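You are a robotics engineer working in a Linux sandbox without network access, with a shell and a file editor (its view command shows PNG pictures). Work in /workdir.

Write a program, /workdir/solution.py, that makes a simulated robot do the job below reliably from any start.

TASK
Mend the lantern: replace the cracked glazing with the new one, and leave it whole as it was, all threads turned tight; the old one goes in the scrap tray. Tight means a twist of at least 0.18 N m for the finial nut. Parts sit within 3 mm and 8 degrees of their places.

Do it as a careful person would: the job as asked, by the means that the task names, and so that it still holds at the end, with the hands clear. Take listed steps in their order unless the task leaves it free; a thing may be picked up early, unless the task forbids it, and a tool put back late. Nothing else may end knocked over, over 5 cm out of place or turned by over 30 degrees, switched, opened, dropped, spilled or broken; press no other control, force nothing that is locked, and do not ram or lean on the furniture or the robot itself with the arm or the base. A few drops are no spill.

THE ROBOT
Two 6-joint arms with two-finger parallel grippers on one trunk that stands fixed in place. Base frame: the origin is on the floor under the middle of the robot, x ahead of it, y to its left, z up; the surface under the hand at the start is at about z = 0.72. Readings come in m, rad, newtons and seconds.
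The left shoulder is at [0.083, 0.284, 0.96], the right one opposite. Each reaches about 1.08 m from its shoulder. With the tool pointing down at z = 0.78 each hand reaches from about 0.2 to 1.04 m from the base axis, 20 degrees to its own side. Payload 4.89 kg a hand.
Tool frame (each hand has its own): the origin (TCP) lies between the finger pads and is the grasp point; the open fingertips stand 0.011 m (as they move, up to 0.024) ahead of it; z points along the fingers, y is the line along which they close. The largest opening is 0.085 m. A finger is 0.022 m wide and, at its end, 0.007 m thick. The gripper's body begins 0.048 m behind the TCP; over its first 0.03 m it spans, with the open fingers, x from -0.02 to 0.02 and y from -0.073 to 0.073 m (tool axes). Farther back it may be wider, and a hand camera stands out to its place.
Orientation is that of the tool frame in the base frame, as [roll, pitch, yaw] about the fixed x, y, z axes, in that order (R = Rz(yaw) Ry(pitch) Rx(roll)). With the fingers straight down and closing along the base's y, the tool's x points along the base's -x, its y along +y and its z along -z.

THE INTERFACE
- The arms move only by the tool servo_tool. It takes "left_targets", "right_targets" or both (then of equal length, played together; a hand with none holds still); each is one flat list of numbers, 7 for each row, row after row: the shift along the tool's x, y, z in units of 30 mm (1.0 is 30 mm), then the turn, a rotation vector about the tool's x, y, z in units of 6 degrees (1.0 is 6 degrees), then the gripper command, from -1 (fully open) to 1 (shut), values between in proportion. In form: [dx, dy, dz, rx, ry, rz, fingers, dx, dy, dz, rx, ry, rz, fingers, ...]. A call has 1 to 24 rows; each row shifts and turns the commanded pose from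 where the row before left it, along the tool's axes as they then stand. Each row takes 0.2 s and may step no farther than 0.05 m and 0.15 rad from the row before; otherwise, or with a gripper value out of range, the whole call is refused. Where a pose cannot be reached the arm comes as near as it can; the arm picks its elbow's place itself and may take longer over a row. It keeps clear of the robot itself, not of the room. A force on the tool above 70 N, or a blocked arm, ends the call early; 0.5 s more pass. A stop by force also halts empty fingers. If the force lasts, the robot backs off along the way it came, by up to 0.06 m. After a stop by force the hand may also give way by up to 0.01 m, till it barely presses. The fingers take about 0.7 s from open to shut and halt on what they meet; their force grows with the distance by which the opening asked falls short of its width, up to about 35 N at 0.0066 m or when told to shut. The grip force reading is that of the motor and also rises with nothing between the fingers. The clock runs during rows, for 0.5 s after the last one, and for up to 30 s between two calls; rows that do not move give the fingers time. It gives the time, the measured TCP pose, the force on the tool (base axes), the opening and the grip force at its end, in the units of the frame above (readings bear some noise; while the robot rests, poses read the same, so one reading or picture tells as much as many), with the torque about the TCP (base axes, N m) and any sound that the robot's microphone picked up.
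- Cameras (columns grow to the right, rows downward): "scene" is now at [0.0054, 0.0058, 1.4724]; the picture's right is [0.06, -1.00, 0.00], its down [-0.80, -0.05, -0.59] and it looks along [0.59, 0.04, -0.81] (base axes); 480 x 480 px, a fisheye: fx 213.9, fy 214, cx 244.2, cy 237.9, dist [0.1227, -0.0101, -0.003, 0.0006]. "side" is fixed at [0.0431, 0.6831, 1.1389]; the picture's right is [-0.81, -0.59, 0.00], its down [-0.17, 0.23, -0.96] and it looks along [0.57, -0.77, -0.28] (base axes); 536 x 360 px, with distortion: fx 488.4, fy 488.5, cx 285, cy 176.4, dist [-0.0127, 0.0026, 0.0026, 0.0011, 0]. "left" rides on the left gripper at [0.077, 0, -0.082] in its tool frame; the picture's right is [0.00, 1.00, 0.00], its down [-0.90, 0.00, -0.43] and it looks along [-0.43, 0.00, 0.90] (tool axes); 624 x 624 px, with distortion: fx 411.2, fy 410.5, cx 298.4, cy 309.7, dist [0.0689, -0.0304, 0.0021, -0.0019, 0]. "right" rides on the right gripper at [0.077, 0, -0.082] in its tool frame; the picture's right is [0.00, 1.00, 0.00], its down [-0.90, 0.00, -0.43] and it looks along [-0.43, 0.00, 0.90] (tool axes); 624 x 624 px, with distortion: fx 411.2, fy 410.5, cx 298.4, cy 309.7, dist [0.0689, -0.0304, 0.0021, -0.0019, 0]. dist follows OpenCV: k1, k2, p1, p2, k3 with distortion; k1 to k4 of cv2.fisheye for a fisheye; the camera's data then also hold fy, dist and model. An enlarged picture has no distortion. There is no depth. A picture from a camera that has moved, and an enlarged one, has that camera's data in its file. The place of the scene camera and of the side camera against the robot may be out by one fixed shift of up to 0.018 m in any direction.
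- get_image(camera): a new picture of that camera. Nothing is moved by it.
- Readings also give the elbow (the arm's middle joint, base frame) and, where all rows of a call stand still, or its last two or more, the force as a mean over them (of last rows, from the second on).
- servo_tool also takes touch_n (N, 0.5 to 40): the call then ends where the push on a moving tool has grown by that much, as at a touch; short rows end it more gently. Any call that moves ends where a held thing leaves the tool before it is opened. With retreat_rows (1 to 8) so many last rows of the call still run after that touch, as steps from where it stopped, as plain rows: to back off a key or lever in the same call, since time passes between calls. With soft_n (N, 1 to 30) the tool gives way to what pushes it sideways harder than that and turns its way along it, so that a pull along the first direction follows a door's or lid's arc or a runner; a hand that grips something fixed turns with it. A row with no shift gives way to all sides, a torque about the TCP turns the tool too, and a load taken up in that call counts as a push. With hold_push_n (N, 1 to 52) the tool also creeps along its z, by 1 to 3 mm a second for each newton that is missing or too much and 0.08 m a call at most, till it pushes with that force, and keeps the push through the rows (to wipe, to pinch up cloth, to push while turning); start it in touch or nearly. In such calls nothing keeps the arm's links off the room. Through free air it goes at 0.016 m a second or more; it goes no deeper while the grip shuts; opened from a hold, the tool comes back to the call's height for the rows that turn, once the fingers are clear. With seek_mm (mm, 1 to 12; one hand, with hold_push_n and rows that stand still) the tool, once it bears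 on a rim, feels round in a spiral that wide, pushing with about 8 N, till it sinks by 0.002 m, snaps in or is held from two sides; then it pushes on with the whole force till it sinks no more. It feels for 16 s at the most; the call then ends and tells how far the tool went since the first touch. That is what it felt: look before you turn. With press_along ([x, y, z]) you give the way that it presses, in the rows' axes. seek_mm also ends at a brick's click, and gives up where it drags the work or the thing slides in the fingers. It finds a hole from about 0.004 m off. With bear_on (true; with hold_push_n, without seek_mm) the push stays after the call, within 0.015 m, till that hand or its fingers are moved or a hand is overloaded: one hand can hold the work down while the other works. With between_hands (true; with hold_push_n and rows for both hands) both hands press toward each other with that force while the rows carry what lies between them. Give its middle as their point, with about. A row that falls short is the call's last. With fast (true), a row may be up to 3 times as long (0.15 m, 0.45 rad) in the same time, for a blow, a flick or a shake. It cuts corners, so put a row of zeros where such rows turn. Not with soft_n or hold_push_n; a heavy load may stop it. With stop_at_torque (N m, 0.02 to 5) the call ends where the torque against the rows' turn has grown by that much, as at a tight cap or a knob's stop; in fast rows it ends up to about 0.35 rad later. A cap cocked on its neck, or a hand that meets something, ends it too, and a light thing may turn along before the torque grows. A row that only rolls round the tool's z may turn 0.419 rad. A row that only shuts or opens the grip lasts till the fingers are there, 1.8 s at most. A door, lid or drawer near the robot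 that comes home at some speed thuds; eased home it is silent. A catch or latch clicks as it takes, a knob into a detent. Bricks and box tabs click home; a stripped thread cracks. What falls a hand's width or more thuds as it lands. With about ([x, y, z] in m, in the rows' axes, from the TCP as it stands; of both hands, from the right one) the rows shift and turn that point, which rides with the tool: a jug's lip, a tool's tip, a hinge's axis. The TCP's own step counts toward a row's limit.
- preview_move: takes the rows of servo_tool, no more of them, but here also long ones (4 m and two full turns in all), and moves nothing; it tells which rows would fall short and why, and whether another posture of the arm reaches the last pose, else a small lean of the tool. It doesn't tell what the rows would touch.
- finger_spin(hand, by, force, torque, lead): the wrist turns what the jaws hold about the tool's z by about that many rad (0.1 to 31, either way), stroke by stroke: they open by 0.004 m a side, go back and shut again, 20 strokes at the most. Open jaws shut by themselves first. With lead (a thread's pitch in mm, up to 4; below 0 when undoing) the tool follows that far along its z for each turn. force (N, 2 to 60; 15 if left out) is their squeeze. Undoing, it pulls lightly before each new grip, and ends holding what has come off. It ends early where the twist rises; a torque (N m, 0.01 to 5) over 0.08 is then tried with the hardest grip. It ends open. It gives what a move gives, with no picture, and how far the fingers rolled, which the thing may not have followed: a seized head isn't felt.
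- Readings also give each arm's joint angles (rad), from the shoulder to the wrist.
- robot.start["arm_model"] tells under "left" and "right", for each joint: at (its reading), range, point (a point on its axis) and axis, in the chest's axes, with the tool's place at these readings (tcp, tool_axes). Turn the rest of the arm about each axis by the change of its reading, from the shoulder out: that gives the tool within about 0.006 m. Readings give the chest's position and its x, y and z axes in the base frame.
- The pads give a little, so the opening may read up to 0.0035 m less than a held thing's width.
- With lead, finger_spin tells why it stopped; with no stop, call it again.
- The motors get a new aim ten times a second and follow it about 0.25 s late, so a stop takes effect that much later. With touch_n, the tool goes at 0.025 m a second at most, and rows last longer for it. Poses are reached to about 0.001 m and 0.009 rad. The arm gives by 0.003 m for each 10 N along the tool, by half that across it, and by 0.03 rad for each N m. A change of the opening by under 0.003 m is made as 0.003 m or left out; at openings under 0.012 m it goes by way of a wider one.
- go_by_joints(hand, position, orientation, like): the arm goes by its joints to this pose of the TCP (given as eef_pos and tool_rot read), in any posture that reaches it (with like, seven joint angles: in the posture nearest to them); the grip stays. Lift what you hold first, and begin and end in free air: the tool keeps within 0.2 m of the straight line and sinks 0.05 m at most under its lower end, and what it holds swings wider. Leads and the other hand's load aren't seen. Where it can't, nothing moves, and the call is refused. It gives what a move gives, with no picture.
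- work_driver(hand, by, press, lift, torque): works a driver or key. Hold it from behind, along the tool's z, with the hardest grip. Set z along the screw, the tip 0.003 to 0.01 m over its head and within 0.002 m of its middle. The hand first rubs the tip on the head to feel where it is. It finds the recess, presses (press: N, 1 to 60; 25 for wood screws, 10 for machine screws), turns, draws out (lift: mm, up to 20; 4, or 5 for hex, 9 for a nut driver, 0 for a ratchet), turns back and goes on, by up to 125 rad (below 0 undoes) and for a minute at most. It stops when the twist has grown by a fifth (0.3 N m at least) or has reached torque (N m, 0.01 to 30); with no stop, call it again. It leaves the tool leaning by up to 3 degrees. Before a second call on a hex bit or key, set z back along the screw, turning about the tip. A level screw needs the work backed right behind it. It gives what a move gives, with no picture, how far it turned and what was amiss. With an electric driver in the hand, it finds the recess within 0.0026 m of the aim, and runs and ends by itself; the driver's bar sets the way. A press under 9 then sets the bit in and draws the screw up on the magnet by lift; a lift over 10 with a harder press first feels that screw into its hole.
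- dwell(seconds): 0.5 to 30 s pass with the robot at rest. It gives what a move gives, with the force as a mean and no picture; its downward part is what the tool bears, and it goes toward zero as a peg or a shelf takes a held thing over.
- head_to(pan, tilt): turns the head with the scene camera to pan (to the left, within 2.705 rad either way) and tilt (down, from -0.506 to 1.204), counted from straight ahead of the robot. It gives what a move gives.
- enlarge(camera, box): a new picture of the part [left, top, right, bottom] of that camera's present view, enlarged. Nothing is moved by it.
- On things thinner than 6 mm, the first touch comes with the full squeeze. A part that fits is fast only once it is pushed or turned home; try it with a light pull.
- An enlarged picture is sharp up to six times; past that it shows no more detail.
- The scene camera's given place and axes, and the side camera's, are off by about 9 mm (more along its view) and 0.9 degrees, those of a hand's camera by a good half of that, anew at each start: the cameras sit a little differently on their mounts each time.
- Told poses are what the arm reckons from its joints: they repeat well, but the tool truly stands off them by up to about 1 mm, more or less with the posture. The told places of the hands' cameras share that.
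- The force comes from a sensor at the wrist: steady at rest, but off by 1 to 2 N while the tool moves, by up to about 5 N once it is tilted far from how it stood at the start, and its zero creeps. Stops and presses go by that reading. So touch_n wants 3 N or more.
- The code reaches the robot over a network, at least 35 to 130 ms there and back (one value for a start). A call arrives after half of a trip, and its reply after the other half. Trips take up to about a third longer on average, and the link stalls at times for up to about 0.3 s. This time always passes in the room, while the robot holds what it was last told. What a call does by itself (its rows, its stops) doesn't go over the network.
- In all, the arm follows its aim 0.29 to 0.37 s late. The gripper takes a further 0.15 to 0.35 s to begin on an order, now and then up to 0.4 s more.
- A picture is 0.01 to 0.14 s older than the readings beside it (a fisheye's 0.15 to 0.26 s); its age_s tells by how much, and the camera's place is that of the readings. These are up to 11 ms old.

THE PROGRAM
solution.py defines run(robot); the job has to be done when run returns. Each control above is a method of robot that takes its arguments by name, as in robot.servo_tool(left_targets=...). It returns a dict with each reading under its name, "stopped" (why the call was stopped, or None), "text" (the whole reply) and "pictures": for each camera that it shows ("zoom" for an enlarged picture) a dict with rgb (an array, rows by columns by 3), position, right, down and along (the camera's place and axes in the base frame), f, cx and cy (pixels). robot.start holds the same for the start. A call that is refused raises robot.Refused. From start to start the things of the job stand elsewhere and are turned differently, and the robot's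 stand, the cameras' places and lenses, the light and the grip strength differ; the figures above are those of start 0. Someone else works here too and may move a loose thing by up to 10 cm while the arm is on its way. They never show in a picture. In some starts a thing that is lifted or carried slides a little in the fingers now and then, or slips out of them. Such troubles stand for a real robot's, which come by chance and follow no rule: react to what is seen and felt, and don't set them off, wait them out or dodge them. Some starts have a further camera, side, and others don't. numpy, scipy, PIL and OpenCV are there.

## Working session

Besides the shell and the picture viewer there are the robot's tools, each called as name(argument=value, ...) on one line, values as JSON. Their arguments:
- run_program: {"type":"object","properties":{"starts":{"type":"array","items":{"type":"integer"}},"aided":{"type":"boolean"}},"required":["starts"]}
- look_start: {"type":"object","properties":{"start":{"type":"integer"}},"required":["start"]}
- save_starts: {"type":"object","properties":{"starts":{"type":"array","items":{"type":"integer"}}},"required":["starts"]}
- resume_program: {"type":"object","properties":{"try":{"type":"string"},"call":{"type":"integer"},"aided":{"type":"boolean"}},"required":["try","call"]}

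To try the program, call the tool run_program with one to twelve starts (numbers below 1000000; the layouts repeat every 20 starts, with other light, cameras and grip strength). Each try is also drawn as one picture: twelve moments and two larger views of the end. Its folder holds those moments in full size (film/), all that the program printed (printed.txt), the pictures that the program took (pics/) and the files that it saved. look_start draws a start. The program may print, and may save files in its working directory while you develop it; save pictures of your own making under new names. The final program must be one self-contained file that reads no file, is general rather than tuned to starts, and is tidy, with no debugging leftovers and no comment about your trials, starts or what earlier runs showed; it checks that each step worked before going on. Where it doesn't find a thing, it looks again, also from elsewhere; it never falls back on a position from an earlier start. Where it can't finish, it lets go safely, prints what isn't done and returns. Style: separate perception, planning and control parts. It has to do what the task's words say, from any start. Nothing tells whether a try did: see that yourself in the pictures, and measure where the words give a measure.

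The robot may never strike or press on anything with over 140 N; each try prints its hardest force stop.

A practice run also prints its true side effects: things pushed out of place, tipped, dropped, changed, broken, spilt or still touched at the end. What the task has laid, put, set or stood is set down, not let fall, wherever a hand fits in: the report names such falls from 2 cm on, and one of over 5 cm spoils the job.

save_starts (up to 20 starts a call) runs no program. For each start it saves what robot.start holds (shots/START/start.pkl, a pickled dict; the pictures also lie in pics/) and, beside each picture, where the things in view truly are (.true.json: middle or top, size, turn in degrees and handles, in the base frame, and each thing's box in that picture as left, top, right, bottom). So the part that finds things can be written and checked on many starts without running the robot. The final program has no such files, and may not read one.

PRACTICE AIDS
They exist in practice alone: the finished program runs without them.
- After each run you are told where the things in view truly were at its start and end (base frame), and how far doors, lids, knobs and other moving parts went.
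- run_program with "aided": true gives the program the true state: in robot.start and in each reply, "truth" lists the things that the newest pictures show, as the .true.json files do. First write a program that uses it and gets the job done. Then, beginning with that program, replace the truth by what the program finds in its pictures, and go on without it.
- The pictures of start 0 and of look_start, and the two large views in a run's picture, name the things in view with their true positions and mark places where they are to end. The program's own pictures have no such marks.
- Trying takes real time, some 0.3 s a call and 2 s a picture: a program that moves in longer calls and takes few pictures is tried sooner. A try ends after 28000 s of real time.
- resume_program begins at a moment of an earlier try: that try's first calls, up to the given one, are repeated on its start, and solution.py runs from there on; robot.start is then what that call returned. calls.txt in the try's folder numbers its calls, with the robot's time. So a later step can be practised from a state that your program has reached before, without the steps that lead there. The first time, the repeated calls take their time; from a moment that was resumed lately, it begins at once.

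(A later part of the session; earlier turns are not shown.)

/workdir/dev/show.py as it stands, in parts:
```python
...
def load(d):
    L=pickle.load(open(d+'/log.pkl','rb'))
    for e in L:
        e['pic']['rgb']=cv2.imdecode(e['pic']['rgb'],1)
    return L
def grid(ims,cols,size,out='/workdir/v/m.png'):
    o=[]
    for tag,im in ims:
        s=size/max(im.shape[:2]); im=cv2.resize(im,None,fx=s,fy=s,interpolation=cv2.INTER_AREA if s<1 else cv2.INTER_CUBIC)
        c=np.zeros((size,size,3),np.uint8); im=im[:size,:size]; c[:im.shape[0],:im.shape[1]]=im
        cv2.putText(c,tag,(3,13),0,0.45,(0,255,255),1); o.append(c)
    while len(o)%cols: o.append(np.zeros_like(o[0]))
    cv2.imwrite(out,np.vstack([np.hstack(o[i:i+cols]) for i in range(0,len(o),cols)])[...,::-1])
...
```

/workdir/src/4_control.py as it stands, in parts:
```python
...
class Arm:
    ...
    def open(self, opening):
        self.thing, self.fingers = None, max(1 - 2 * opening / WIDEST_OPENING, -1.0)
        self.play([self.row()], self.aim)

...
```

run_program(starts=[35,72,3,5,6,7,10,11,12,15,16,17], aided=true)

```text
start 35: the program ran to its end; ended at 486 s after 372 calls; force stops 0; side effects: none; picture: runs/015_start35/film.png
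truly, at the start (base frame, m): new glazing middle [0.625, 0.142, 0.757], turned -19.0 degrees; lantern roof middle [0.59, 0.0, 0.846], turned -90.0 degrees; finial nut middle [0.59, 0.0, 0.874], turned -90.0 degrees; cracked glazing middle [0.59, 0.0, 0.811], turned -90.0 degrees; lantern scrap top [0.59, -0.165, 0.733], turned -90.0 degrees; scrap tray middle [0.59, -0.165, 0.74], turned -90.0 degrees; lantern foot middle [0.59, 0.0, 0.799], turned -90.0 degrees
truly, at the end (base frame, m): new glazing middle [0.59, 0.0, 0.811], turned -30.0 degrees; lantern roof middle [0.59, 0.0, 0.846], turned -90.0 degrees; finial nut middle [0.59, 0.0, 0.874], turned 19.0 degrees; cracked glazing middle [0.591, -0.165, 0.761], turned -90.0 degrees; lantern scrap top [0.59, -0.165, 0.733], turned -90.0 degrees

p85 c370 see lantern [still_there<hover_over] q0.79 [589.6  -0.8 799.1] lean 0.1 yaw -0.1 err [-0.4 -0.8  0.1] tilt 0
The lantern is mended; its nut stood a twist of 0.33 N m.

start 72: the program ran to its end; ended at 527 s after 384 calls; force stops 0; side effects: none; picture: runs/015_start72/film.png
truly, at the start (base frame, m): new glazing middle [0.519, 0.1, 0.757], turned 124.0 degrees; lantern roof middle [0.54, -0.1, 0.846], turned -90.0 degrees; finial nut middle [0.54, -0.1, 0.874], turned -90.0 degrees; cracked glazing middle [0.54, -0.1, 0.811], turned -90.0 degrees; lantern scrap top [0.54, -0.265, 0.733], turned -90.0 degrees; scrap tray middle [0.54, -0.265, 0.74], turned -90.0 degrees; lantern foot middle [0.54, -0.1, 0.799], turned -90.0 degrees; stern lantern board middle [0.59, -0.1, 0.724], turned -90.0 degrees
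truly, at the end (base frame, m): new glazing middle [0.541, -0.098, 0.811], turned 150.0 degrees; lantern roof middle [0.541, -0.098, 0.846], turned -90.0 degrees; finial nut middle [0.541, -0.098, 0.874], turned -7.0 degrees; cracked glazing middle [0.543, -0.264, 0.761], turned -90.0 degrees; lantern scrap top [0.54, -0.264, 0.733], turned -90.0 degrees; scrap tray middle [0.54, -0.264, 0.74], turned -90.0 degrees
Trouble: the roof slipped out of the fingers.
p84 c381 see lantern [still_there<hover_over] q0.82 [541.3 -97.2 798.8] lean 0.2 yaw -0.3 err [ 0.3  0.8 -0.2] tilt 0
The lantern is mended; its nut stood a twist of 0.31 N m.

start 3: the program ran to its end; ended at 248 s after 197 calls; force stops 0; side effects: none; picture: runs/015_start3/film.png
truly, at the start (base frame, m): new glazing middle [0.555, 0.016, 0.757], turned 178.0 degrees; lantern roof middle [0.54, -0.1, 0.846], turned -90.0 degrees; finial nut middle [0.54, -0.1, 0.874], turned -90.0 degrees; cracked glazing middle [0.54, -0.1, 0.811], turned -90.0 degrees; lantern scrap top [0.54, -0.265, 0.733], turned -90.0 degrees; lantern foot middle [0.54, -0.1, 0.799], turned -90.0 degrees; stern lantern board middle [0.59, -0.1, 0.724], turned -90.0 degrees; scrap tray middle [0.54, -0.265, 0.74], turned -90.0 degrees; stern lantern leaflet middle [0.862, -0.176, 0.853], turned -95.0 degrees
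truly, at the end (base frame, m): new glazing middle [0.555, 0.016, 0.757], turned 178.0 degrees; lantern roof middle [0.743, -0.172, 0.733], turned -4.0 degrees; finial nut middle [0.656, -0.188, 0.744], turned -15.0 degrees; cracked glazing middle [0.54, -0.1, 0.811], turned -90.0 degrees; lantern scrap top [0.54, -0.265, 0.733], turned -90.0 degrees; stern lantern leaflet middle [0.865, -0.175, 0.853], turned -94.0 degrees; stern lantern board middle [0.59, -0.1, 0.724], turned -90.0 degrees; lantern foot middle [0.54, -0.1, 0.799], turned -90.0 degrees; scrap tray middle [0.54, -0.265, 0.74], turned -90.0 degrees
Trouble: the roof slipped out of the fingers.
Trouble: the hand has no room at the roof.
Trouble: the hand has no room at the roof.
Trouble: the hand has no room at the roof.
Trouble: the hand has no room at the roof.
Trouble: the hand has no room at the roof.
Giving up: the hand has no room at the roof.
Not done: take off the roof; put the cracked glazing in the scrap tray; put on the new glazing; put on the roof; put on the nut and turn it tight; che

start 5: the program ran to its end; ended at 220 s after 222 calls; force stops 0; side effects: none; picture: runs/015_start5/film.png
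truly, at the start (base frame, m): new glazing middle [0.689, 0.259, 0.757], turned 131.0 degrees; lantern roof middle [0.69, 0.05, 0.846], turned -90.0 degrees; finial nut middle [0.69, 0.05, 0.874], turned -90.0 degrees; cracked glazing middle [0.69, 0.05, 0.811], turned -90.0 degrees; lantern scrap top [0.69, -0.115, 0.733], turned -90.0 degrees; lantern foot middle [0.69, 0.05, 0.799], turned -90.0 degrees; scrap tray middle [0.69, -0.115, 0.74], turned -90.0 degrees; stern lantern board middle [0.74, 0.05, 0.724], turned -90.0 degrees
truly, at the end (base frame, m): new glazing middle [0.689, 0.259, 0.757], turned 131.0 degrees; lantern roof middle [0.69, 0.05, 0.846], turned -90.0 degrees; finial nut middle [0.868, -0.305, 0.73], turned 71.0 degrees; cracked glazing middle [0.69, 0.05, 0.811], turned -90.0 degrees; lantern scrap top [0.69, -0.115, 0.733], turned -90.0 degrees; scrap tray middle [0.69, -0.115, 0.74], turned -90.0 degrees; stern lantern leaflet middle [1.011, 0.011, 0.853], turned -93.0 degrees; stern lantern board middle [0.74, 0.05, 0.724], turned -90.0 degrees; lantern foot middle [0.69, 0.05, 0.799], turned -90.0 degrees
Trouble: the finial nut slipped out of the fingers.
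Trouble: the hand has no room at the finial nut.
Trouble: the hand has no room at the finial nut.
Trouble: the hand has no room at the finial nut.
Trouble: the hand has no room at the finial nut.
Trouble: the hand has no room at the finial nut.
Giving up: the hand has no room at the finial nut.
Not done: take off the nut; take off the roof; put the cracked glazing in the scrap tray; put on the new glazing; put on the roof; put on the nut and

start 6: the program ran to its end; ended at 608 s after 416 calls; force stops 0; side effects: none; picture: runs/015_start6/film.png
truly, at the start (base frame, m): new glazing middle [0.692, 0.25, 0.757], turned 126.0 degrees; lantern roof middle [0.69, 0.05, 0.846], turned -90.0 degrees; finial nut middle [0.69, 0.05, 0.874], turned -90.0 degrees; cracked glazing middle [0.69, 0.05, 0.811], turned -90.0 degrees; lantern scrap top [0.69, -0.115, 0.733], turned -90.0 degrees; scrap tray middle [0.69, -0.115, 0.74], turned -90.0 degrees; lantern foot middle [0.69, 0.05, 0.799], turned -90.0 degrees; stern lantern board middle [0.74, 0.05, 0.724], turned -90.0 degrees
truly, at the end (base frame, m): new glazing middle [0.69, 0.049, 0.811], turned 150.0 degrees; lantern roof middle [0.69, 0.049, 0.846], turned -90.0 degrees; finial nut middle [0.69, 0.049, 0.874], turned -8.0 degrees; cracked glazing middle [0.693, -0.116, 0.761], turned -90.0 degrees; lantern scrap top [0.69, -0.115, 0.733], turned -90.0 degrees
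Trouble: the roof slipped out of the fingers.
p93 c413 see lantern [still_there<hover_over] q0.85 [689.6  47.8 798.6] lean 0.1 yaw -0.0 err [-0.4 -1.2 -0.4] tilt 0
The lantern is mended; its nut stood a twist of 0.32 N m.

start 7: the program ran to its end; ended at 500 s after 361 calls; force stops 0; side effects: none; picture: runs/015_start7/film.png
truly, at the start (base frame, m): new glazing middle [0.523, 0.047, 0.757], turned 160.0 degrees; lantern roof middle [0.49, -0.1, 0.846], turned -90.0 degrees; finial nut middle [0.49, -0.1, 0.874], turned -90.0 degrees; cracked glazing middle [0.49, -0.1, 0.811], turned -90.0 degrees; lantern scrap top [0.49, -0.265, 0.733], turned -90.0 degrees; lantern foot middle [0.49, -0.1, 0.799], turned -90.0 degrees; stern lantern leaflet middle [0.808, -0.024, 0.853], turned -91.0 degrees; stern lantern board middle [0.54, -0.1, 0.724], turned -90.0 degrees; scrap tray middle [0.49, -0.265, 0.74], turned -90.0 degrees
truly, at the end (base frame, m): new glazing middle [0.49, -0.098, 0.811], turned 150.0 degrees; lantern roof middle [0.49, -0.098, 0.846], turned -90.0 degrees; finial nut middle [0.49, -0.099, 0.874], turned -11.0 degrees; cracked glazing middle [0.493, -0.263, 0.761], turned -90.0 degrees; lantern scrap top [0.49, -0.264, 0.733], turned -90.0 degrees; scrap tray middle [0.49, -0.264, 0.74], turned -90.0 degrees

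p81 c358 see lantern [still_there<hover_over] q0.80 [489.7 -96.8 798.2] lean 0.1 yaw -0.1 err [-0.3  2.2 -0.8] tilt 0
The lantern is mended; its nut stood a twist of 0.33 N m.

start 10: the program ran to its end; ended at 495 s after 362 calls; force stops 0; side effects: none; picture: runs/015_start10/film.png
truly, at the start (base frame, m): new glazing middle [0.425, 0.118, 0.757], turned -143.0 degrees; lantern roof middle [0.49, -0.05, 0.846], turned -90.0 degrees; finial nut middle [0.49, -0.05, 0.874], turned -90.0 degrees; cracked glazing middle [0.49, -0.05, 0.811], turned -90.0 degrees; lantern scrap top [0.49, -0.215, 0.733], turned -90.0 degrees; scrap tray middle [0.49, -0.215, 0.74], turned -90.0 degrees; lantern foot middle [0.49, -0.05, 0.799], turned -90.0 degrees; stern lantern leaflet middle [0.795, -0.093, 0.853], turned -95.0 degrees; stern lantern board middle [0.54, -0.05, 0.724], turned -90.0 degrees
truly, at the end (base frame, m): new glazing middle [0.489, -0.05, 0.811], turned -150.0 degrees; lantern roof middle [0.489, -0.05, 0.846], turned -90.0 degrees; finial nut middle [0.489, -0.05, 0.874], turned -10.0 degrees; cracked glazing middle [0.492, -0.215, 0.761], turned -90.0 degrees; lantern scrap top [0.49, -0.215, 0.733], turned -90.0 degrees; scrap tray middle [0.49, -0.215, 0.74], turned -90.0 degrees

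p81 c359 see lantern [still_there<hover_over] q0.79 [488.6 -51.1 798.8] lean 0.2 yaw -0.0 err [-0.4 -1.1 -0.2] tilt 0
The lantern is mended; its nut stood a twist of 0.33 N m.

start 11: the program ran to its end; ended at 546 s after 402 calls; force stops 0; side effects: none; picture: runs/015_start11/film.png
truly, at the start (base frame, m): new glazing middle [0.685, 0.216, 0.757], turned -136.0 degrees; lantern roof middle [0.64, 0.05, 0.846], turned -90.0 degrees; finial nut middle [0.64, 0.05, 0.874], turned -90.0 degrees; cracked glazing middle [0.64, 0.05, 0.811], turned -90.0 degrees; lantern scrap top [0.64, -0.115, 0.733], turned -90.0 degrees; scrap tray middle [0.64, -0.115, 0.74], turned -90.0 degrees; lantern foot middle [0.64, 0.05, 0.799], turned -90.0 degrees
truly, at the end (base frame, m): new glazing middle [0.64, 0.051, 0.811], turned -150.0 degrees; lantern roof middle [0.64, 0.051, 0.846], turned -90.0 degrees; finial nut middle [0.64, 0.051, 0.874], turned -10.0 degrees; cracked glazing middle [0.642, -0.115, 0.761], turned -90.0 degrees; lantern scrap top [0.64, -0.115, 0.733], turned -90.0 degrees

p91 c399 see lantern [still_there<hover_over] q0.83 [638.4  51.9 798.9] lean 0.1 yaw -0.0 err [-1.6  0.9 -0.1] tilt 0
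The lantern is mended; its nut stood a twist of 0.33 N m.

start 12: the program ran to its end; ended at 478 s after 360 calls; force stops 0; side effects: none; picture: runs/015_start12/film.png
truly, at the start (base frame, m): new glazing middle [0.519, 0.1, 0.757], turned 124.0 degrees; lantern roof middle [0.54, -0.1, 0.846], turned -90.0 degrees; finial nut middle [0.54, -0.1, 0.874], turned -90.0 degrees; cracked glazing middle [0.54, -0.1, 0.811], turned -90.0 degrees; lantern scrap top [0.54, -0.265, 0.733], turned -90.0 degrees; scrap tray middle [0.54, -0.265, 0.74], turned -90.0 degrees; lantern foot middle [0.54, -0.1, 0.799], turned -90.0 degrees
truly, at the end (base frame, m): new glazing middle [0.54, -0.099, 0.811], turned 150.0 degrees; lantern roof middle [0.54, -0.099, 0.846], turned -90.0 degrees; finial nut middle [0.54, -0.099, 0.874], turned -9.0 degrees; cracked glazing middle [0.542, -0.265, 0.761], turned -90.0 degrees; lantern scrap top [0.54, -0.264, 0.733], turned -90.0 degrees; scrap tray middle [0.54, -0.264, 0.74], turned -90.0 degrees

p79 c358 see lantern [still_there<hover_over] q0.79 [539.5 -97.9 798.6] lean 0.1 yaw 179.9 err [-0.5  1.1 -0.4] tilt 0
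The lantern is mended; its nut stood a twist of 0.32 N m.

start 15: the program ran to its end; ended at 503 s after 362 calls; force stops 0; side effects: none; picture: runs/015_start15/film.png
truly, at the start (base frame, m): new glazing middle [0.625, 0.142, 0.757], turned -19.0 degrees; lantern roof middle [0.59, 0.0, 0.846], turned -90.0 degrees; finial nut middle [0.59, 0.0, 0.874], turned -90.0 degrees; cracked glazing middle [0.59, 0.0, 0.811], turned -90.0 degrees; lantern scrap top [0.59, -0.165, 0.733], turned -90.0 degrees; scrap tray middle [0.59, -0.165, 0.74], turned -90.0 degrees; lantern foot middle [0.59, 0.0, 0.799], turned -90.0 degrees
truly, at the end (base frame, m): new glazing middle [0.59, -0.001, 0.811], turned -30.0 degrees; lantern roof middle [0.591, -0.001, 0.846], turned -90.0 degrees; finial nut middle [0.591, -0.001, 0.874], turned -9.0 degrees; cracked glazing middle [0.593, -0.166, 0.761], turned -90.0 degrees; lantern scrap top [0.59, -0.165, 0.733], turned -90.0 degrees

p81 c359 see lantern [still_there<hover_over] q0.85 [591.4  -0.8 798.7] lean 0.1 yaw -0.2 err [ 0.4  0.2 -0.3] tilt 0
The lantern is mended; its nut stood a twist of 0.31 N m.

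start 16: the program ran to its end; ended at 482 s after 360 calls; force stops 0; side effects: none; picture: runs/015_start16/film.png
truly, at the start (base frame, m): new glazing middle [0.588, 0.197, 0.757], turned -3.0 degrees; lantern roof middle [0.59, 0.0, 0.846], turned -90.0 degrees; finial nut middle [0.59, 0.0, 0.874], turned -90.0 degrees; cracked glazing middle [0.59, 0.0, 0.811], turned -90.0 degrees; lantern scrap top [0.59, -0.165, 0.733], turned -90.0 degrees; scrap tray middle [0.59, -0.165, 0.74], turned -90.0 degrees; lantern foot middle [0.59, 0.0, 0.799], turned -90.0 degrees; stern lantern board middle [0.64, 0.0, 0.724], turned -90.0 degrees
truly, at the end (base frame, m): new glazing middle [0.588, 0.0, 0.811], turned -30.0 degrees; lantern roof middle [0.588, 0.0, 0.846], turned -90.0 degrees; finial nut middle [0.589, 0.0, 0.874], turned -9.0 degrees; cracked glazing middle [0.591, -0.165, 0.761], turned -90.0 degrees; lantern scrap top [0.589, -0.165, 0.733], turned -90.0 degrees

p80 c357 see lantern [still_there<hover_over] q0.85 [587.2  -0.8 798.6] lean 0.1 yaw 0.1 err [-1.8 -0.8 -0.4] tilt 0
The lantern is mended; its nut stood a twist of 0.33 N m.

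start 17: the program ran to its end; ended at 323 s after 255 calls; force stops 0; side effects: none; picture: runs/015_start17/film.png
truly, at the start (base frame, m): new glazing middle [0.423, 0.191, 0.757], turned -131.0 degrees; lantern roof middle [0.49, 0.0, 0.846], turned -90.0 degrees; finial nut middle [0.49, 0.0, 0.874], turned -90.0 degrees; cracked glazing middle [0.49, 0.0, 0.811], turned -90.0 degrees; lantern scrap top [0.49, -0.165, 0.733], turned -90.0 degrees; scrap tray middle [0.49, -0.165, 0.74], turned -90.0 degrees; lantern foot middle [0.49, 0.0, 0.799], turned -90.0 degrees; stern lantern leaflet middle [0.802, 0.107, 0.853], turned -85.0 degrees
truly, at the end (base frame, m): new glazing middle [0.491, 0.0, 0.811], turned -150.0 degrees; lantern roof middle [0.614, -0.15, 0.742], turned -88.0 degrees; finial nut middle [0.606, -0.089, 0.744], turned -45.0 degrees; cracked glazing middle [0.49, -0.165, 0.761], turned -90.0 degrees; lantern scrap top [0.49, -0.165, 0.733], turned -90.0 degrees; scrap tray middle [0.49, -0.165, 0.74], turned -90.0 degrees; stern lantern board middle [0.54, 0.0, 0.724], turned -90.0 degrees; lantern foot middle [0.491, 0.0, 0.799], turned -90.0 degrees; stern lantern leaflet middle [0.802, 0.107, 0.853], turned -85.0 degrees
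Trouble: the hand has no room at the roof.
Trouble: the hand has no room at the roof.
Trouble: the hand has no room at the roof.
Trouble: the hand has no room at the roof.
Trouble: the hand has no room at the roof.
Trouble: the hand has no room at the roof.
Giving up: the hand has no room at the roof.
Not done: put on the roof; put on the nut and turn it tight; check the finished work.
```

```bash
cd /workdir && for s in 3 5 17 72 6; do echo "=== $s"; n=$(grep -n -m1 "Trouble" runs/015_start$s/out.txt | cut -d: -f1); sed -n "$((n-5)),$((n+7))p" runs/015_start$s/out.txt | grep -v "  lag" | cut -c1-200; done
```

```text
=== 3
p21 c135 see lantern [still_there<hover_over] q0.81 [ 538.7 -100.9  798.4] lean 0.1 yaw 0.2 err [-1.3 -0.9 -0.6] tilt 0
p22 c140 see roof [close_in<take] q0.73 [ 539.  -100.9  845.6] lean 0.2 yaw 0.2 err [-1.  -0.9 -0.4] tilt 0
p23 c142 see roof [close_in<take] q0.70 [ 539.  -100.6  845.5] lean 0.2 yaw 0.2 err [-1.  -0.6 -0.5] tilt 0
p24 c146 hold roof [take<put_aside] q0.72 [ 0.6 -0.6 11.8] lean 0.2 at [ 539.4 -101.5  941.4] err [-0.6 -0.5 -0.6] tilt 0
   c149 t210.3 move<travel<travel [0.6561, -0.2981, 0.9527] F[-0.9, -0.5, -0.6] T0.02 w0.0 stopped in row 7 (right hand): the held thing left the tool; the commanded pose is now the ['heard: thud']
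Trouble: the roof slipped out of the fingers.
p27 c157 scan roof q0.80 [ 741.3 -172.1  732.1] lean 179.7 yaw -67.5 err [-1.7 -0.1 -0.9] tilt 180 cpu 14.0
p28 c161 see roof [still_there<hover_over] q0.78 [ 741.9 -172.3  732.3] lean 179.8 yaw 111.7 err [-1.1 -0.3 -0.7] tilt 180
   preview reaches<plan<close_in right hand would fall short: row 4, 5, 6, 7 (row 4: joint 3 at its end (1 is at the shoulder); short by 0.019 m and 0.26
   preview reaches<plan<close_in right hand would fall short: row 7, 8, 9, 10, 11, 12, 13 (row 7: joint 3 at its end (1 is at the shoulder); short by 0.0
   preview reaches<plan<close_in right hand would fall short: row 5, 6, 7, 8, 9 (row 5: joint 3 at its end (1 is at the shoulder); short by 0.016 m and 0
   preview reaches<plan<close_in right hand would fall short: row 6, 7, 8, 9, 10, 11 (row 6: joint 3 at its end (1 is at the shoulder); short by 0.012 m 
Trouble: the hand has no room at the roof.
=== 5
   c100 t140.0 roll<undo<take [0.6904, 0.0491, 0.8918] F[0.4, 0.1, 2.4] T-0.02 w0.0251  
   c103 t143.9 strain<comes_free<undo [0.6904, 0.0491, 0.8918] F[0.1, 0.2, -8.4] T0.03 w0.0251  
   c110 t157.0 roll<undo<take [0.6903, 0.0492, 0.892] F[0.3, -0.3, -0.2] T0.0 w0.0251  
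p19 c117 hold finial nut [take<put_aside] q0.81 [ 0.1  0.5 12.6] lean 0.1 at [690.2  48.2 940.5] err [ 0.2 -0.8 -0.5] tilt 0
   c121 t172.3 move<set_down<park [0.816, -0.1349, 0.8642] F[0.3, -0.4, 0.2] T0.01 w0.0 stopped in row 5 (right hand): the held thing left the tool; the commanded pose is now the ['heard: thud']
Trouble: the finial nut slipped out of the fingers.
p22 c130 scan finial nut q0.45 None  cpu 7.7
p24 c135 scan finial nut q0.25 None  cpu 2.7
   preview reaches<find<close_in right hand would fall short: row 1, 2 (row 1: joint 3 at its end (1 is at the shoulder); short by 0.04 m and 0.244 rad; 
p27 c142 scan finial nut q0.73 [ 867.4 -306.1  729.2] lean 122.1 yaw 19.2 err [-0.6 -1.1 -0.8] tilt 122 cpu 6.4
p28 c146 see finial nut [still_there<hover_over] q0.65 [ 867.5 -306.6  730.6] lean 121.4 yaw 19.6 err [-0.5 -1.6  0.6] tilt 122
   preview reaches<plan<close_in right hand would fall short: row 2, 3, 4, 5 (row 2: joint 3 at its end (1 is at the shoulder); short by 0.034 m and 0.31
   preview reaches<plan<close_in right hand would fall short: row 2, 3, 4, 5 (row 2: joint 3 at its end (1 is at the shoulder); short by 0.034 m and 0.31
=== 17
p49 c214 see new glazing [still_there<confirm_seated] q0.97 [491.2   0.6 810.8] lean 0.1 yaw 0.1 err [ 0.2  0.6 -0.2] tilt 0
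p50 c219 see roof [still_there<hover_over] q0.73 [ 607.7 -198.   742.4] lean 0.2 yaw -0.1 err [ 0.7 -0.   0.4] tilt 0
p51 c225 see roof [close_in<take] q0.14 None 
p53 c231 scan roof q0.75 [ 614.7 -150.2  742.3] lean 0.1 yaw 61.6 err [ 0.7 -0.2  0.3] tilt 0 cpu 0.7
p54 c235 see roof [still_there<hover_over] q0.72 [ 614.9 -150.5  742.4] lean 0.1 yaw 61.6 err [ 0.9 -0.5  0.4] tilt 0
Trouble: the hand has no room at the roof.
p55 c239 see roof [still_there<hover_over] q0.73 [ 614.9 -150.5  742.4] lean 0.1 yaw 61.6 err [ 0.9 -0.5  0.4] tilt 0
Trouble: the hand has no room at the roof.
p56 c243 see roof [still_there<hover_over] q0.72 [ 614.9 -150.5  742.4] lean 0.1 yaw 61.6 err [ 0.9 -0.5  0.4] tilt 0
Trouble: the hand has no room at the roof.
p57 c247 see roof [still_there<hover_over] q0.72 [ 614.9 -150.5  742.4] lean 0.1 yaw 61.6 err [ 0.9 -0.5  0.4] tilt 0
Trouble: the hand has no room at the roof.
p58 c251 see roof [still_there<hover_over] q0.72 [ 614.9 -150.5  742.4] lean 0.1 yaw 61.6 err [ 0.9 -0.5  0.4] tilt 0
=== 72
p49 c218 see new glazing [still_there<confirm_seated] q0.96 [540.4 -98.3 810.6] lean 0.1 yaw -0.3 err [ 0.4  0.7 -0.4] tilt 0
p50 c223 see roof [still_there<hover_over] q0.72 [ 656.7 -297.8  741.9] lean 0.1 yaw -0.1 err [ 0.7  1.2 -0.1] tilt 0
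p51 c228 see roof [close_in<take] q0.75 [ 656.8 -297.7  741.8] lean 0.1 yaw -0.1 err [ 0.8  1.3 -0.2] tilt 0
p52 c230 see roof [close_in<take] q0.74 [ 656.7 -298.   741.7] lean 0.1 yaw -0.1 err [ 0.7  1.  -0.3] tilt 0
   c232 t303.7 probe<take<put_on [0.6581, -0.2983, 0.7786] F[-1.3, -0.3, 2.5] T0.0 w0.0 stopped in row 8 (right hand): the held thing left the tool; the commanded pose is now the 
Trouble: the roof slipped out of the fingers.
p54 c241 scan roof q0.75 [ 660.  -304.6  742.4] lean 0.1 yaw 57.1 err [0.  0.4 0.4] tilt 0 cpu 1.1
p55 c245 see roof [still_there<hover_over] q0.72 [ 660.1 -304.2  742.2] lean 0.1 yaw 57.1 err [0.1 0.8 0.2] tilt 0
p56 c250 see roof [close_in<take] q0.74 [ 660.1 -304.1  741.6] lean 0.1 yaw -2.9 err [ 0.1  0.9 -0.4] tilt 0
p57 c252 see roof [close_in<take] q0.74 [ 660.1 -304.   741.7] lean 0.1 yaw -3.0 err [ 0.1  1.  -0.3] tilt 0
p58 c256 hold roof [take<put_on] q0.76 [ 0.5  0.8 16. ] lean 1.4 at [ 659.5 -303.4  937.2] err [ 0.5  0.6 -0.8] tilt 2
p59 c260 see lantern [still_there<hover_over] q0.86 [540.7 -98.7 798.6] lean 0.1 yaw -0.1 err [ 0.7  0.3 -0.4] tilt 0
p60 c261 hold roof [seat<put_on] q0.76 [ 0.4  0.8 15.9] lean 1.5 at [540.6 -98.6 937.1] err [0.6 0.4 0.1] tilt 0
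=== 6
p57 c248 see new glazing [still_there<confirm_seated] q0.95 [691.4  48.5 809.7] lean 0.1 yaw -0.4 err [ 1.4 -0.5 -1.3] tilt 0
p58 c257 see roof [still_there<hover_over] q0.71 [ 804.7 -149.6  741.8] lean 0.0 yaw -0.3 err [-0.3 -0.6 -0.2] tilt 0
p59 c262 see roof [close_in<take] q0.74 [ 804.7 -149.6  741.7] lean 0.1 yaw -0.3 err [-0.3 -0.6 -0.3] tilt 0
p60 c264 see roof [close_in<take] q0.74 [ 804.8 -149.3  741.5] lean 0.1 yaw -0.3 err [-0.2 -0.3 -0.5] tilt 0
   c267 t373.6 move<rise<take [0.8054, -0.1504, 0.8963] F[-0.3, -0.1, -1.7] T-0.02 w0.0104 stopped in row 6 (right hand): the held thing left the tool; the commanded pose is now the 
Trouble: the roof slipped out of the fingers.
p63 c276 scan roof q0.73 [ 804.  -151.4  742.2] lean 0.1 yaw 1.1 err [-1.  -0.4  0.2] tilt 0 cpu 14.7
p64 c280 see roof [still_there<hover_over] q0.71 [ 804.4 -151.4  742.1] lean 0.1 yaw 1.1 err [-0.6 -0.4  0.1] tilt 0
p65 c285 see roof [close_in<take] q0.74 [ 804.6 -151.2  741.9] lean 0.0 yaw 1.1 err [-0.4 -0.2 -0.1] tilt 0
p66 c287 see roof [close_in<take] q0.73 [ 804.5 -151.5  741.6] lean 0.1 yaw 1.1 err [-0.5 -0.5 -0.4] tilt 0
p67 c291 hold roof [take<put_on] q0.68 [-0.7 -0.8 11.6] lean 0.3 at [ 804.8 -152.2  941.9] err [-0.2 -1.2 -0.1] tilt 0
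p68 c295 see lantern [still_there<hover_over] q0.88 [689.6  47.9 798.4] lean 0.1 yaw 0.1 err [-0.4 -1.1 -0.6] tilt 0
p69 c296 hold roof [seat<put_on] q0.67 [-0.3 -0.7 11.9] lean 0.2 at [690.8  48.2 941.5] err [-0.2 -0.8 -0.5] tilt 0
```

View /workdir/runs/015_start3/film.png

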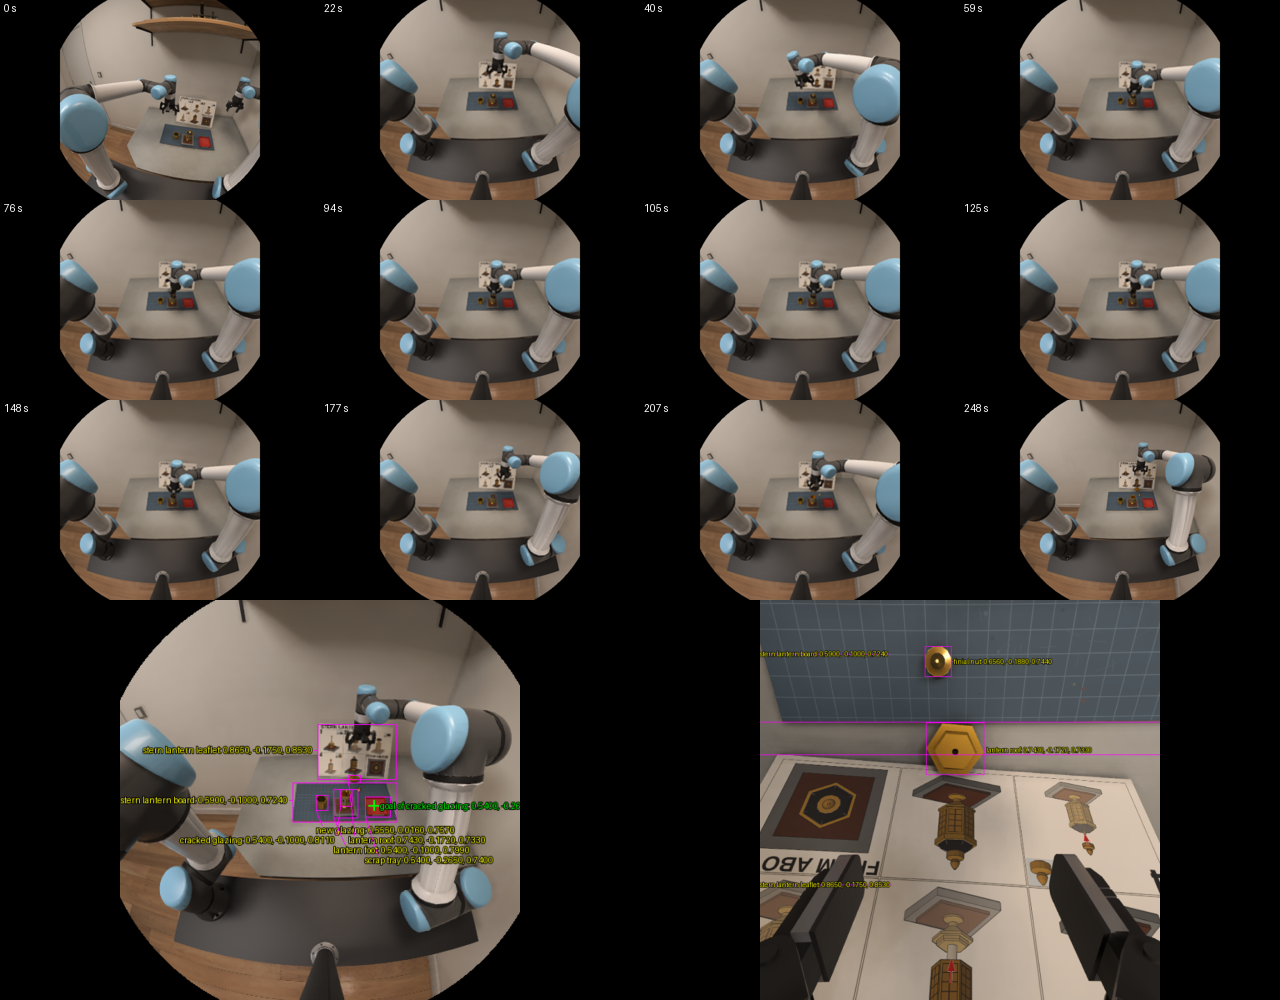

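View /workdir/runs/015_start5/film.png

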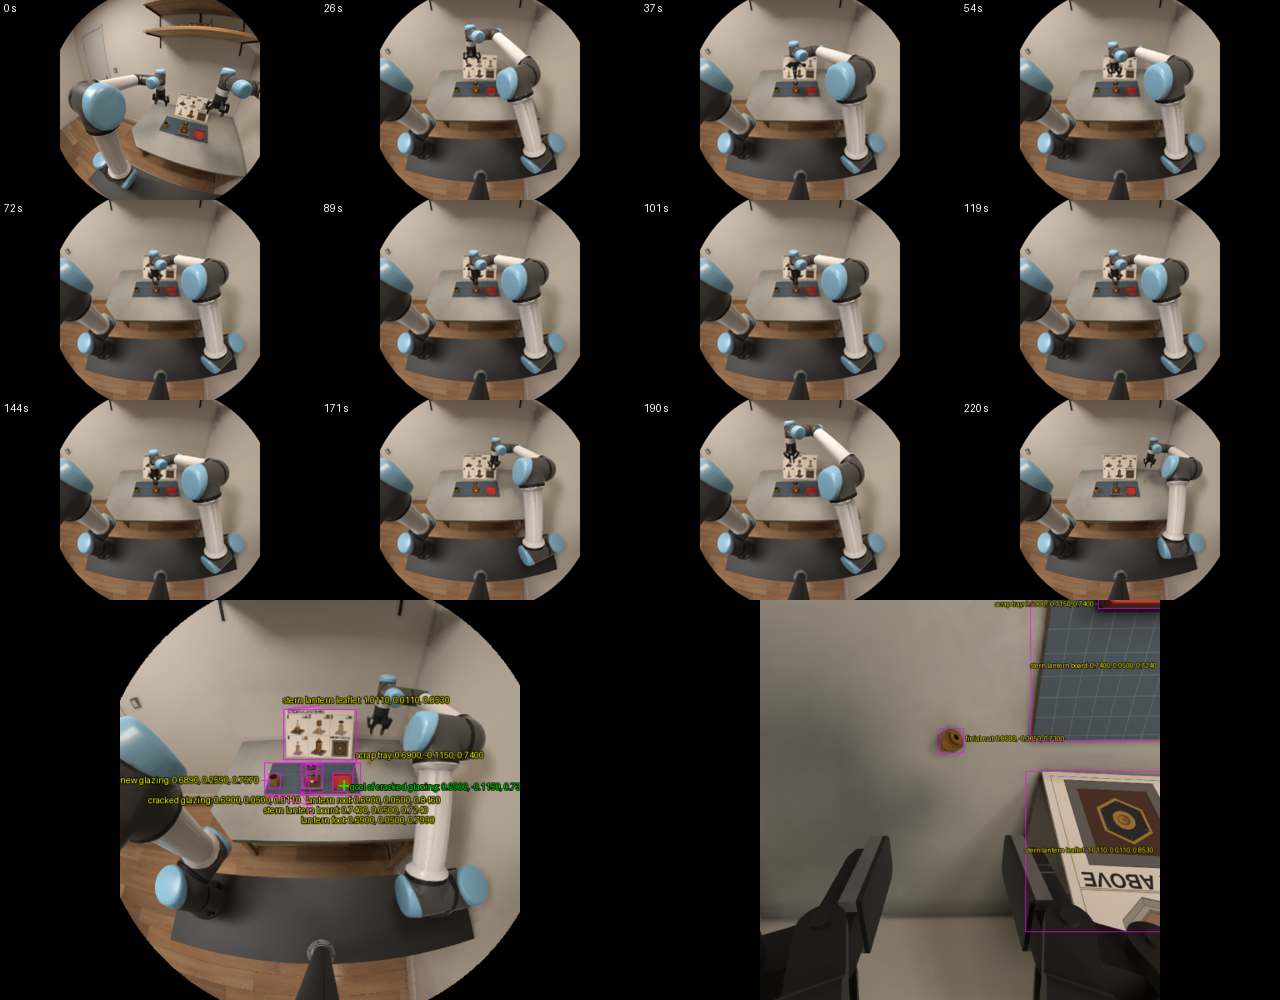

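```bash
cd /workdir && python3 - <<'EOF'
import json,glob,pickle,numpy as np
np.set_printoptions(suppress=True,precision=3,linewidth=200)
for s in range(20):
    T={}
    for f in glob.glob(f'shots/{s}/pics/*.true.json'):
        d=json.load(open(f)); d=d if isinstance(d,list) else d.get('things',d)
        for x in d: T[x['name']]=x
    if s==0: print(T.keys()); print(T['stern lantern leaflet']); print(T['stern lantern board'])
    l=T.get('stern lantern leaflet'); b=T.get('stern lantern board')
    if l and b: print(s,np.array(l['centre'])-b['centre'],l['size'],l.get('turn'),l.get('tilt'),[k for k in T if 'lantern' not in k and 'glaz' not in k and 'nut' not in k and 'tray' not in k])
st=pickle.load(open('shots/0/start.pkl','rb'))
for side in ('right','left'):
    m=st['arm_model'][side]
    for k,v in m.items(): print(side,k,np.array(v))
EOF
```

```text
dict_keys(['new glazing', 'lantern roof', 'finial nut', 'cracked glazing', 'lantern scrap', 'scrap tray', 'lantern foot', 'stern lantern board', 'stern lantern leaflet'])
{'name': 'stern lantern leaflet', 'centre': [0.818, 0.104, 0.853], 'size': [0.42, 0.193, 0.265], 'yaw': -86.0, 'tilt': 0, 'foot_top_z': [0.72, 0.985], 'box': [-36, 345, 277, 641]}
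{'name': 'stern lantern board', 'centre': [0.54, 0.05, 0.724], 'size': [0.52, 0.25, 0.009], 'yaw': -90.0, 'tilt': 0, 'foot_top_z': [0.72, 0.729], 'box': [-33, 100, 265, 321]}
0 [0.278 0.054 0.129] [0.42, 0.193, 0.265] None 0 []
3 [ 0.272 -0.076  0.129] [0.42, 0.193, 0.265] None 0 []
7 [0.268 0.076 0.129] [0.42, 0.193, 0.265] None 0 []
10 [ 0.255 -0.043  0.129] [0.42, 0.193, 0.265] None 0 []
19 [0.249 0.067 0.129] [0.42, 0.193, 0.265] None 0 []
right at [0.219 0.244 0.    1.475 1.719 1.571 0.218]
right range [[-2.967  2.967]
 [-1.658  1.955]
 [ 0.     0.   ]
 [ 0.035  2.862]
 [-1.152  4.765]
 [-2.967  2.967]
 [-3.054  3.054]]
right point [[ 0.06  -0.42   0.   ]
 [ 0.03  -0.285  0.   ]
 [ 0.03  -0.285  0.   ]
 [ 0.159 -0.391  0.412]
 [ 0.537 -0.307  0.354]
 [ 0.509 -0.183  0.354]
 [ 0.607 -0.161  0.255]]
right axis [[ 0.     0.     1.   ]
 [-0.217  0.976  0.   ]
 [ 0.     0.     0.   ]
 [-0.217  0.976  0.   ]
 [ 0.217 -0.976  0.   ]
 [-0.976 -0.217  0.   ]
 [-0.     0.    -1.   ]]
right slides [False False False False False False False]
right tcp [ 0.607 -0.161  0.113]
right tool_axes [[-1. -0.  0.]
 [-0.  1.  0.]
 [-0.  0. -1.]]
left at [-0.169 -0.153  0.     1.736  1.583  1.571 -0.168]
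left range [[-2.967  2.967]
 [-1.658  1.955]
 [ 0.     0.   ]
 [ 0.035  2.862]
 [-1.152  4.765]
 [-2.967  2.967]
 [-3.054  3.054]]
left point [[ 0.06   0.42   0.   ]
 [ 0.083  0.284  0.   ]
 [ 0.083  0.284  0.   ]
 [-0.003  0.402  0.42 ]
 [ 0.384  0.468  0.415]
 [ 0.405  0.343  0.415]
 [ 0.504  0.36   0.315]]
left axis [[ 0.     0.    -1.   ]
 [-0.168  0.986  0.   ]
 [ 0.     0.     0.   ]
 [-0.168  0.986  0.   ]
 [ 0.168 -0.986  0.   ]
 [ 0.986  0.168  0.   ]
 [ 0.    -0.     1.   ]]
left slides [False False False False False False False]
left tcp [0.504 0.36  0.173]
left tool_axes [[-1. -0.  0.]
 [-0.  1.  0.]
 [ 0.  0. -1.]]
```

```bash
cd /workdir && python3 - <<'EOF'
import cv2,numpy as np,glob
ims=[]
for s in range(20):
    im=cv2.imread(f'shots/{s}/pics/000_scene.png'); ims.append(cv2.resize(im[90:410,60:440],(342,288)))
cv2.imwrite('v/m.png',np.vstack([np.hstack(ims[i*5:i*5+5]) for i in range(4)]))
EOF
grep -n "stopped in row" runs/015_start3/printed.txt | head -3; cat dev/t1.py dev/show.py
```

```text
import sys,glob,time; sys.path.insert(0,'dev')
from show import load,grid
exec(open('src/1_geometry.py').read()+open('src/2_perception.py').read())
NAMES={'finial nut':NUT,'lantern roof':ROOF,'cracked glazing':OLD_GLAZING,'new glazing':NEW_GLAZING,'lantern foot':FOOT,'scrap tray':TRAY}
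def tp(t): return Pose(t['centre'],turn(np.radians(t['yaw']+90)*Z))
def V(e,m=Pose()): return View(e['pic'],m,Pose(e['pos'],e['rot']),e['width']) if e['side']!='scene' else View(e['pic'])
def draw(v,items):
    im=v.rgb.copy()
    for sh,po in items:
        P,n=v.outline(sh,po,[x for x in items if x[1] is not po],5)
        for u in v.project(P): cv2.circle(im,(int(round(u[0]*8)),int(round(u[1]*8))),8,(0,255,0),-1,cv2.LINE_AA,3)
    return im
np.set_printoptions(suppress=True,precision=1,linewidth=200)
RUNS=sorted(glob.glob('runs/009*')+glob.glob('runs/011*'))
if __name__=='__main__':
  import pickle; M={}
  for d in RUNS:
    L=load(d); T=L[1]['truth']; F=tp(T['lantern foot'])
    m=find_mat(V(L[0]),0.729); print(d[5:],'mat',(m[0].p-F.p)[:2]*1000,m[1]*1000,end=' ')
    for side,parts in (('right',(OLD_GLAZING,ROOF,NUT)),('left',())):
        vs=[V(e) for e in L if e['tag']=='cal' and e['side']==side]
        if not vs: continue
        t=time.time(); me,p=calibrate(vs,lantern_shape(parts),F.shifted([.003,-.004,.002])); M[d,side]=(me.p,me.R,p.p,p.R)
        print('|',me.p*1000,turn_vector(me.R)*1000,(p.p-F.p)*1000,round(np.degrees(p.yaw),1),end=' ')
    print(round(time.time()-t,1))
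  pickle.dump(M,open('/tmp/M.pkl','wb'))
import pickle,sys,numpy as np,cv2
def load(d):
    L=pickle.load(open(d+'/log.pkl','rb'))
    for e in L:
        e['pic']['rgb']=cv2.imdecode(e['pic']['rgb'],1)
    return L
def grid(ims,cols,size,out='/workdir/v/m.png'):
    o=[]
    for tag,im in ims:
        s=size/max(im.shape[:2]); im=cv2.resize(im,None,fx=s,fy=s,interpolation=cv2.INTER_AREA if s<1 else cv2.INTER_CUBIC)
        c=np.zeros((size,size,3),np.uint8); im=im[:size,:size]; c[:im.shape[0],:im.shape[1]]=im
        cv2.putText(c,tag,(3,13),0,0.45,(0,255,255),1); o.append(c)
    while len(o)%cols: o.append(np.zeros_like(o[0]))
    cv2.imwrite(out,np.vstack([np.hstack(o[i:i+cols]) for i in range(0,len(o),cols)])[...,::-1])
if __name__=='__main__':
    L=load(sys.argv[1])
    if len(sys.argv)==2: print(' | '.join(f"{i} {e['tag']}" for i,e in enumerate(L)))
    else: grid([(f"{i} {L[int(i)]['tag']}",L[int(i)]['pic']['rgb']) for i in sys.argv[4:]],int(sys.argv[2]),int(sys.argv[3]))
```

View /workdir/v/m.png

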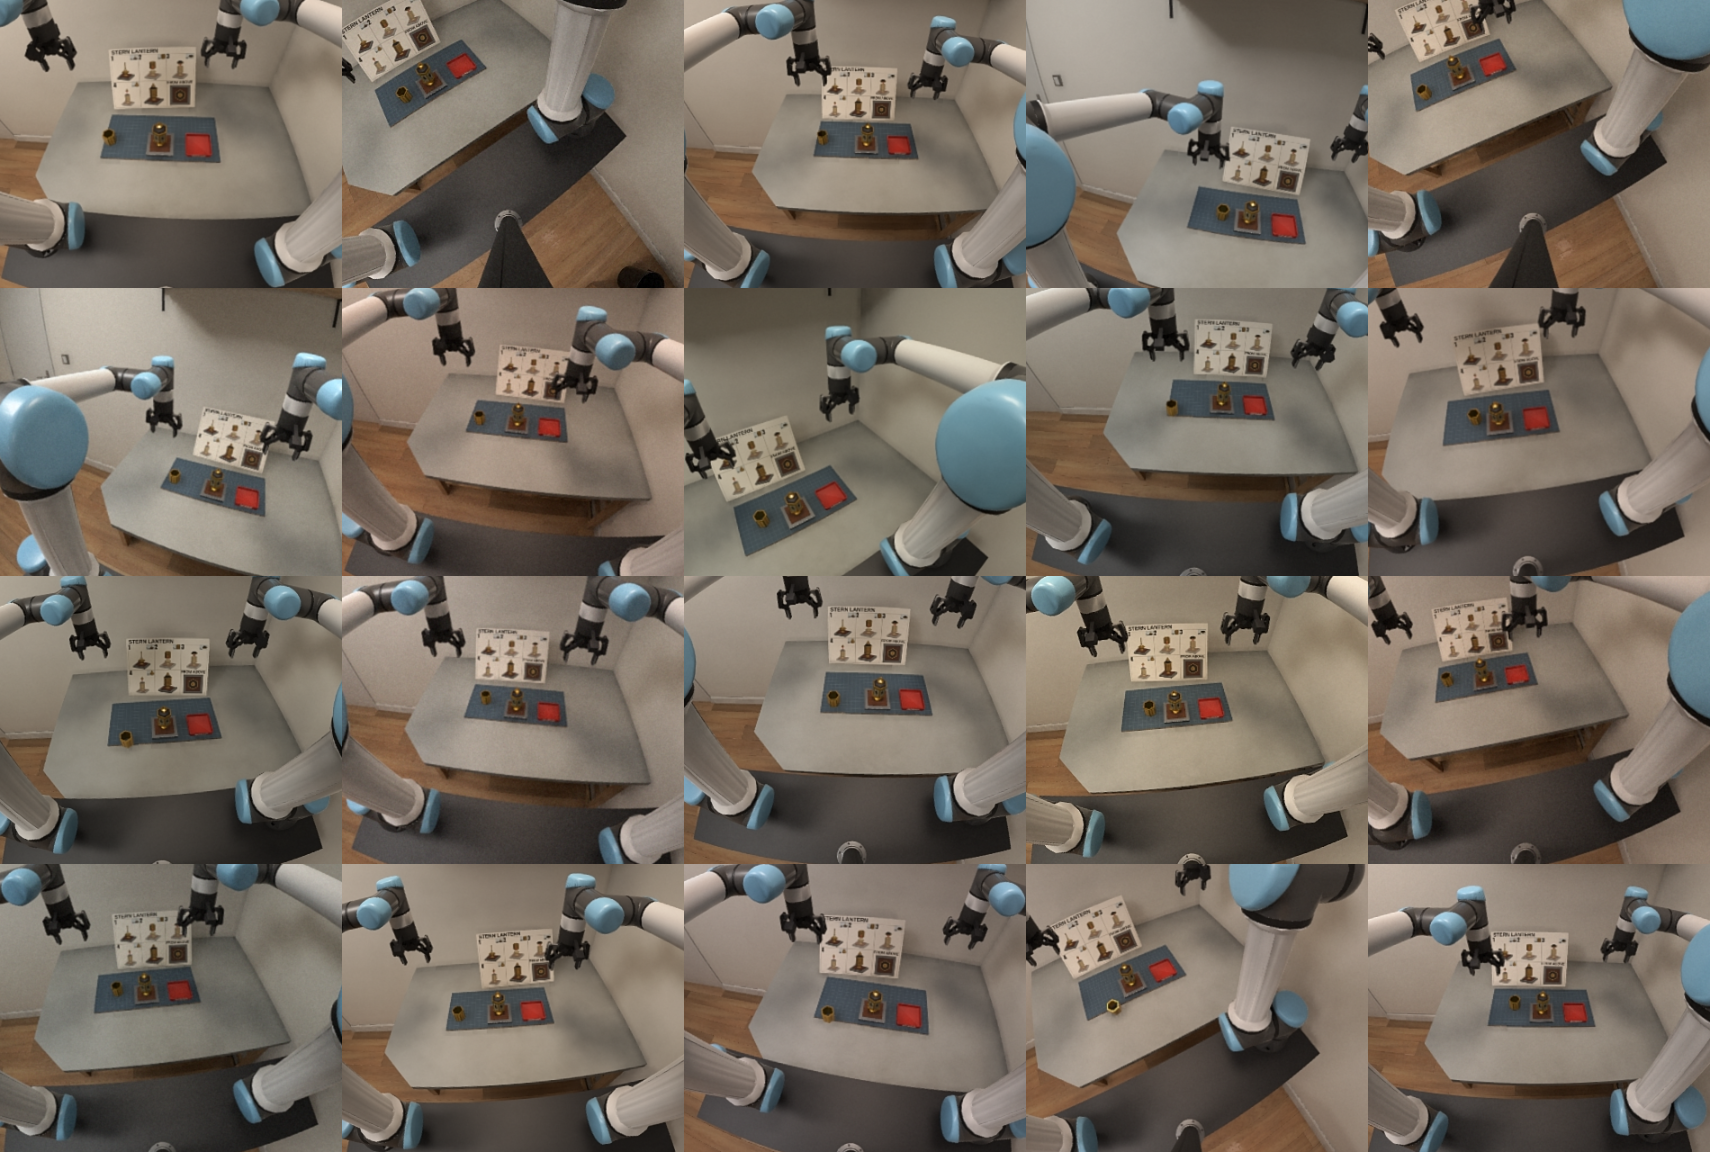

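```bash
cd /workdir && python3 - <<'EOF'
import sys; sys.path.insert(0,'dev')
from show import *
L=load('runs/015_start5'); M=load('runs/015_start12')
print([(i,e['tag']) for i,e in enumerate(M)][10:60])
ims=[(f"{i} {L[i]['tag']}",L[i]['pic']['rgb']) for i in range(20,29)]
k=[i for i,e in enumerate(M) if e['tag'].startswith('scan')]
ims+=[(f"{i}",M[i]['pic']['rgb']) for i in (k[-1],38,39)]
grid(ims,4,440)
EOF
```

```text
[(10, 'survey'), (11, 'scan<find'), (12, 'scan<find'), (13, 'scan<find'), (14, 'see<still_there'), (15, 'see<close_in'), (16, 'see<close_in'), (17, 'measure_hold<check_hold'), (18, 'measure_hold<check_hold'), (19, 'measure_hold<check_hold'), (20, 'see<still_there'), (21, 'see<still_there'), (22, 'see<close_in'), (23, 'see<close_in'), (24, 'measure_hold<check_hold'), (25, 'measure_hold<check_hold'), (26, 'measure_hold<check_hold'), (27, 'see<still_there'), (28, 'see<still_there'), (29, 'see<close_in'), (30, 'see<close_in'), (31, 'measure_hold<check_hold'), (32, 'see<still_there'), (33, 'measure_hold<check_hold'), (34, 'measure_hold<check_hold'), (35, 'see<still_there'), (36, 'see<still_there'), (37, 'see<still_there'), (38, 'see<close_in'), (39, 'see<close_in'), (40, 'measure_hold<check_hold'), (41, 'see<still_there'), (42, 'measure_hold<check_hold'), (43, 'see<still_there'), (44, 'measure_hold<check_hold'), (45, 'see<still_there'), (46, 'measure_hold<check_hold'), (47, 'see<still_there'), (48, 'see<still_there'), (49, 'see<still_there'), (50, 'see<still_there'), (51, 'see<close_in'), (52, 'see<close_in'), (53, 'measure_hold<check_hold'), (54, 'see<still_there'), (55, 'measure_hold<check_hold'), (56, 'see<still_there'), (57, 'measure_hold<check_hold'), (58, 'see<still_there'), (59, 'measure_hold<check_hold')]
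```

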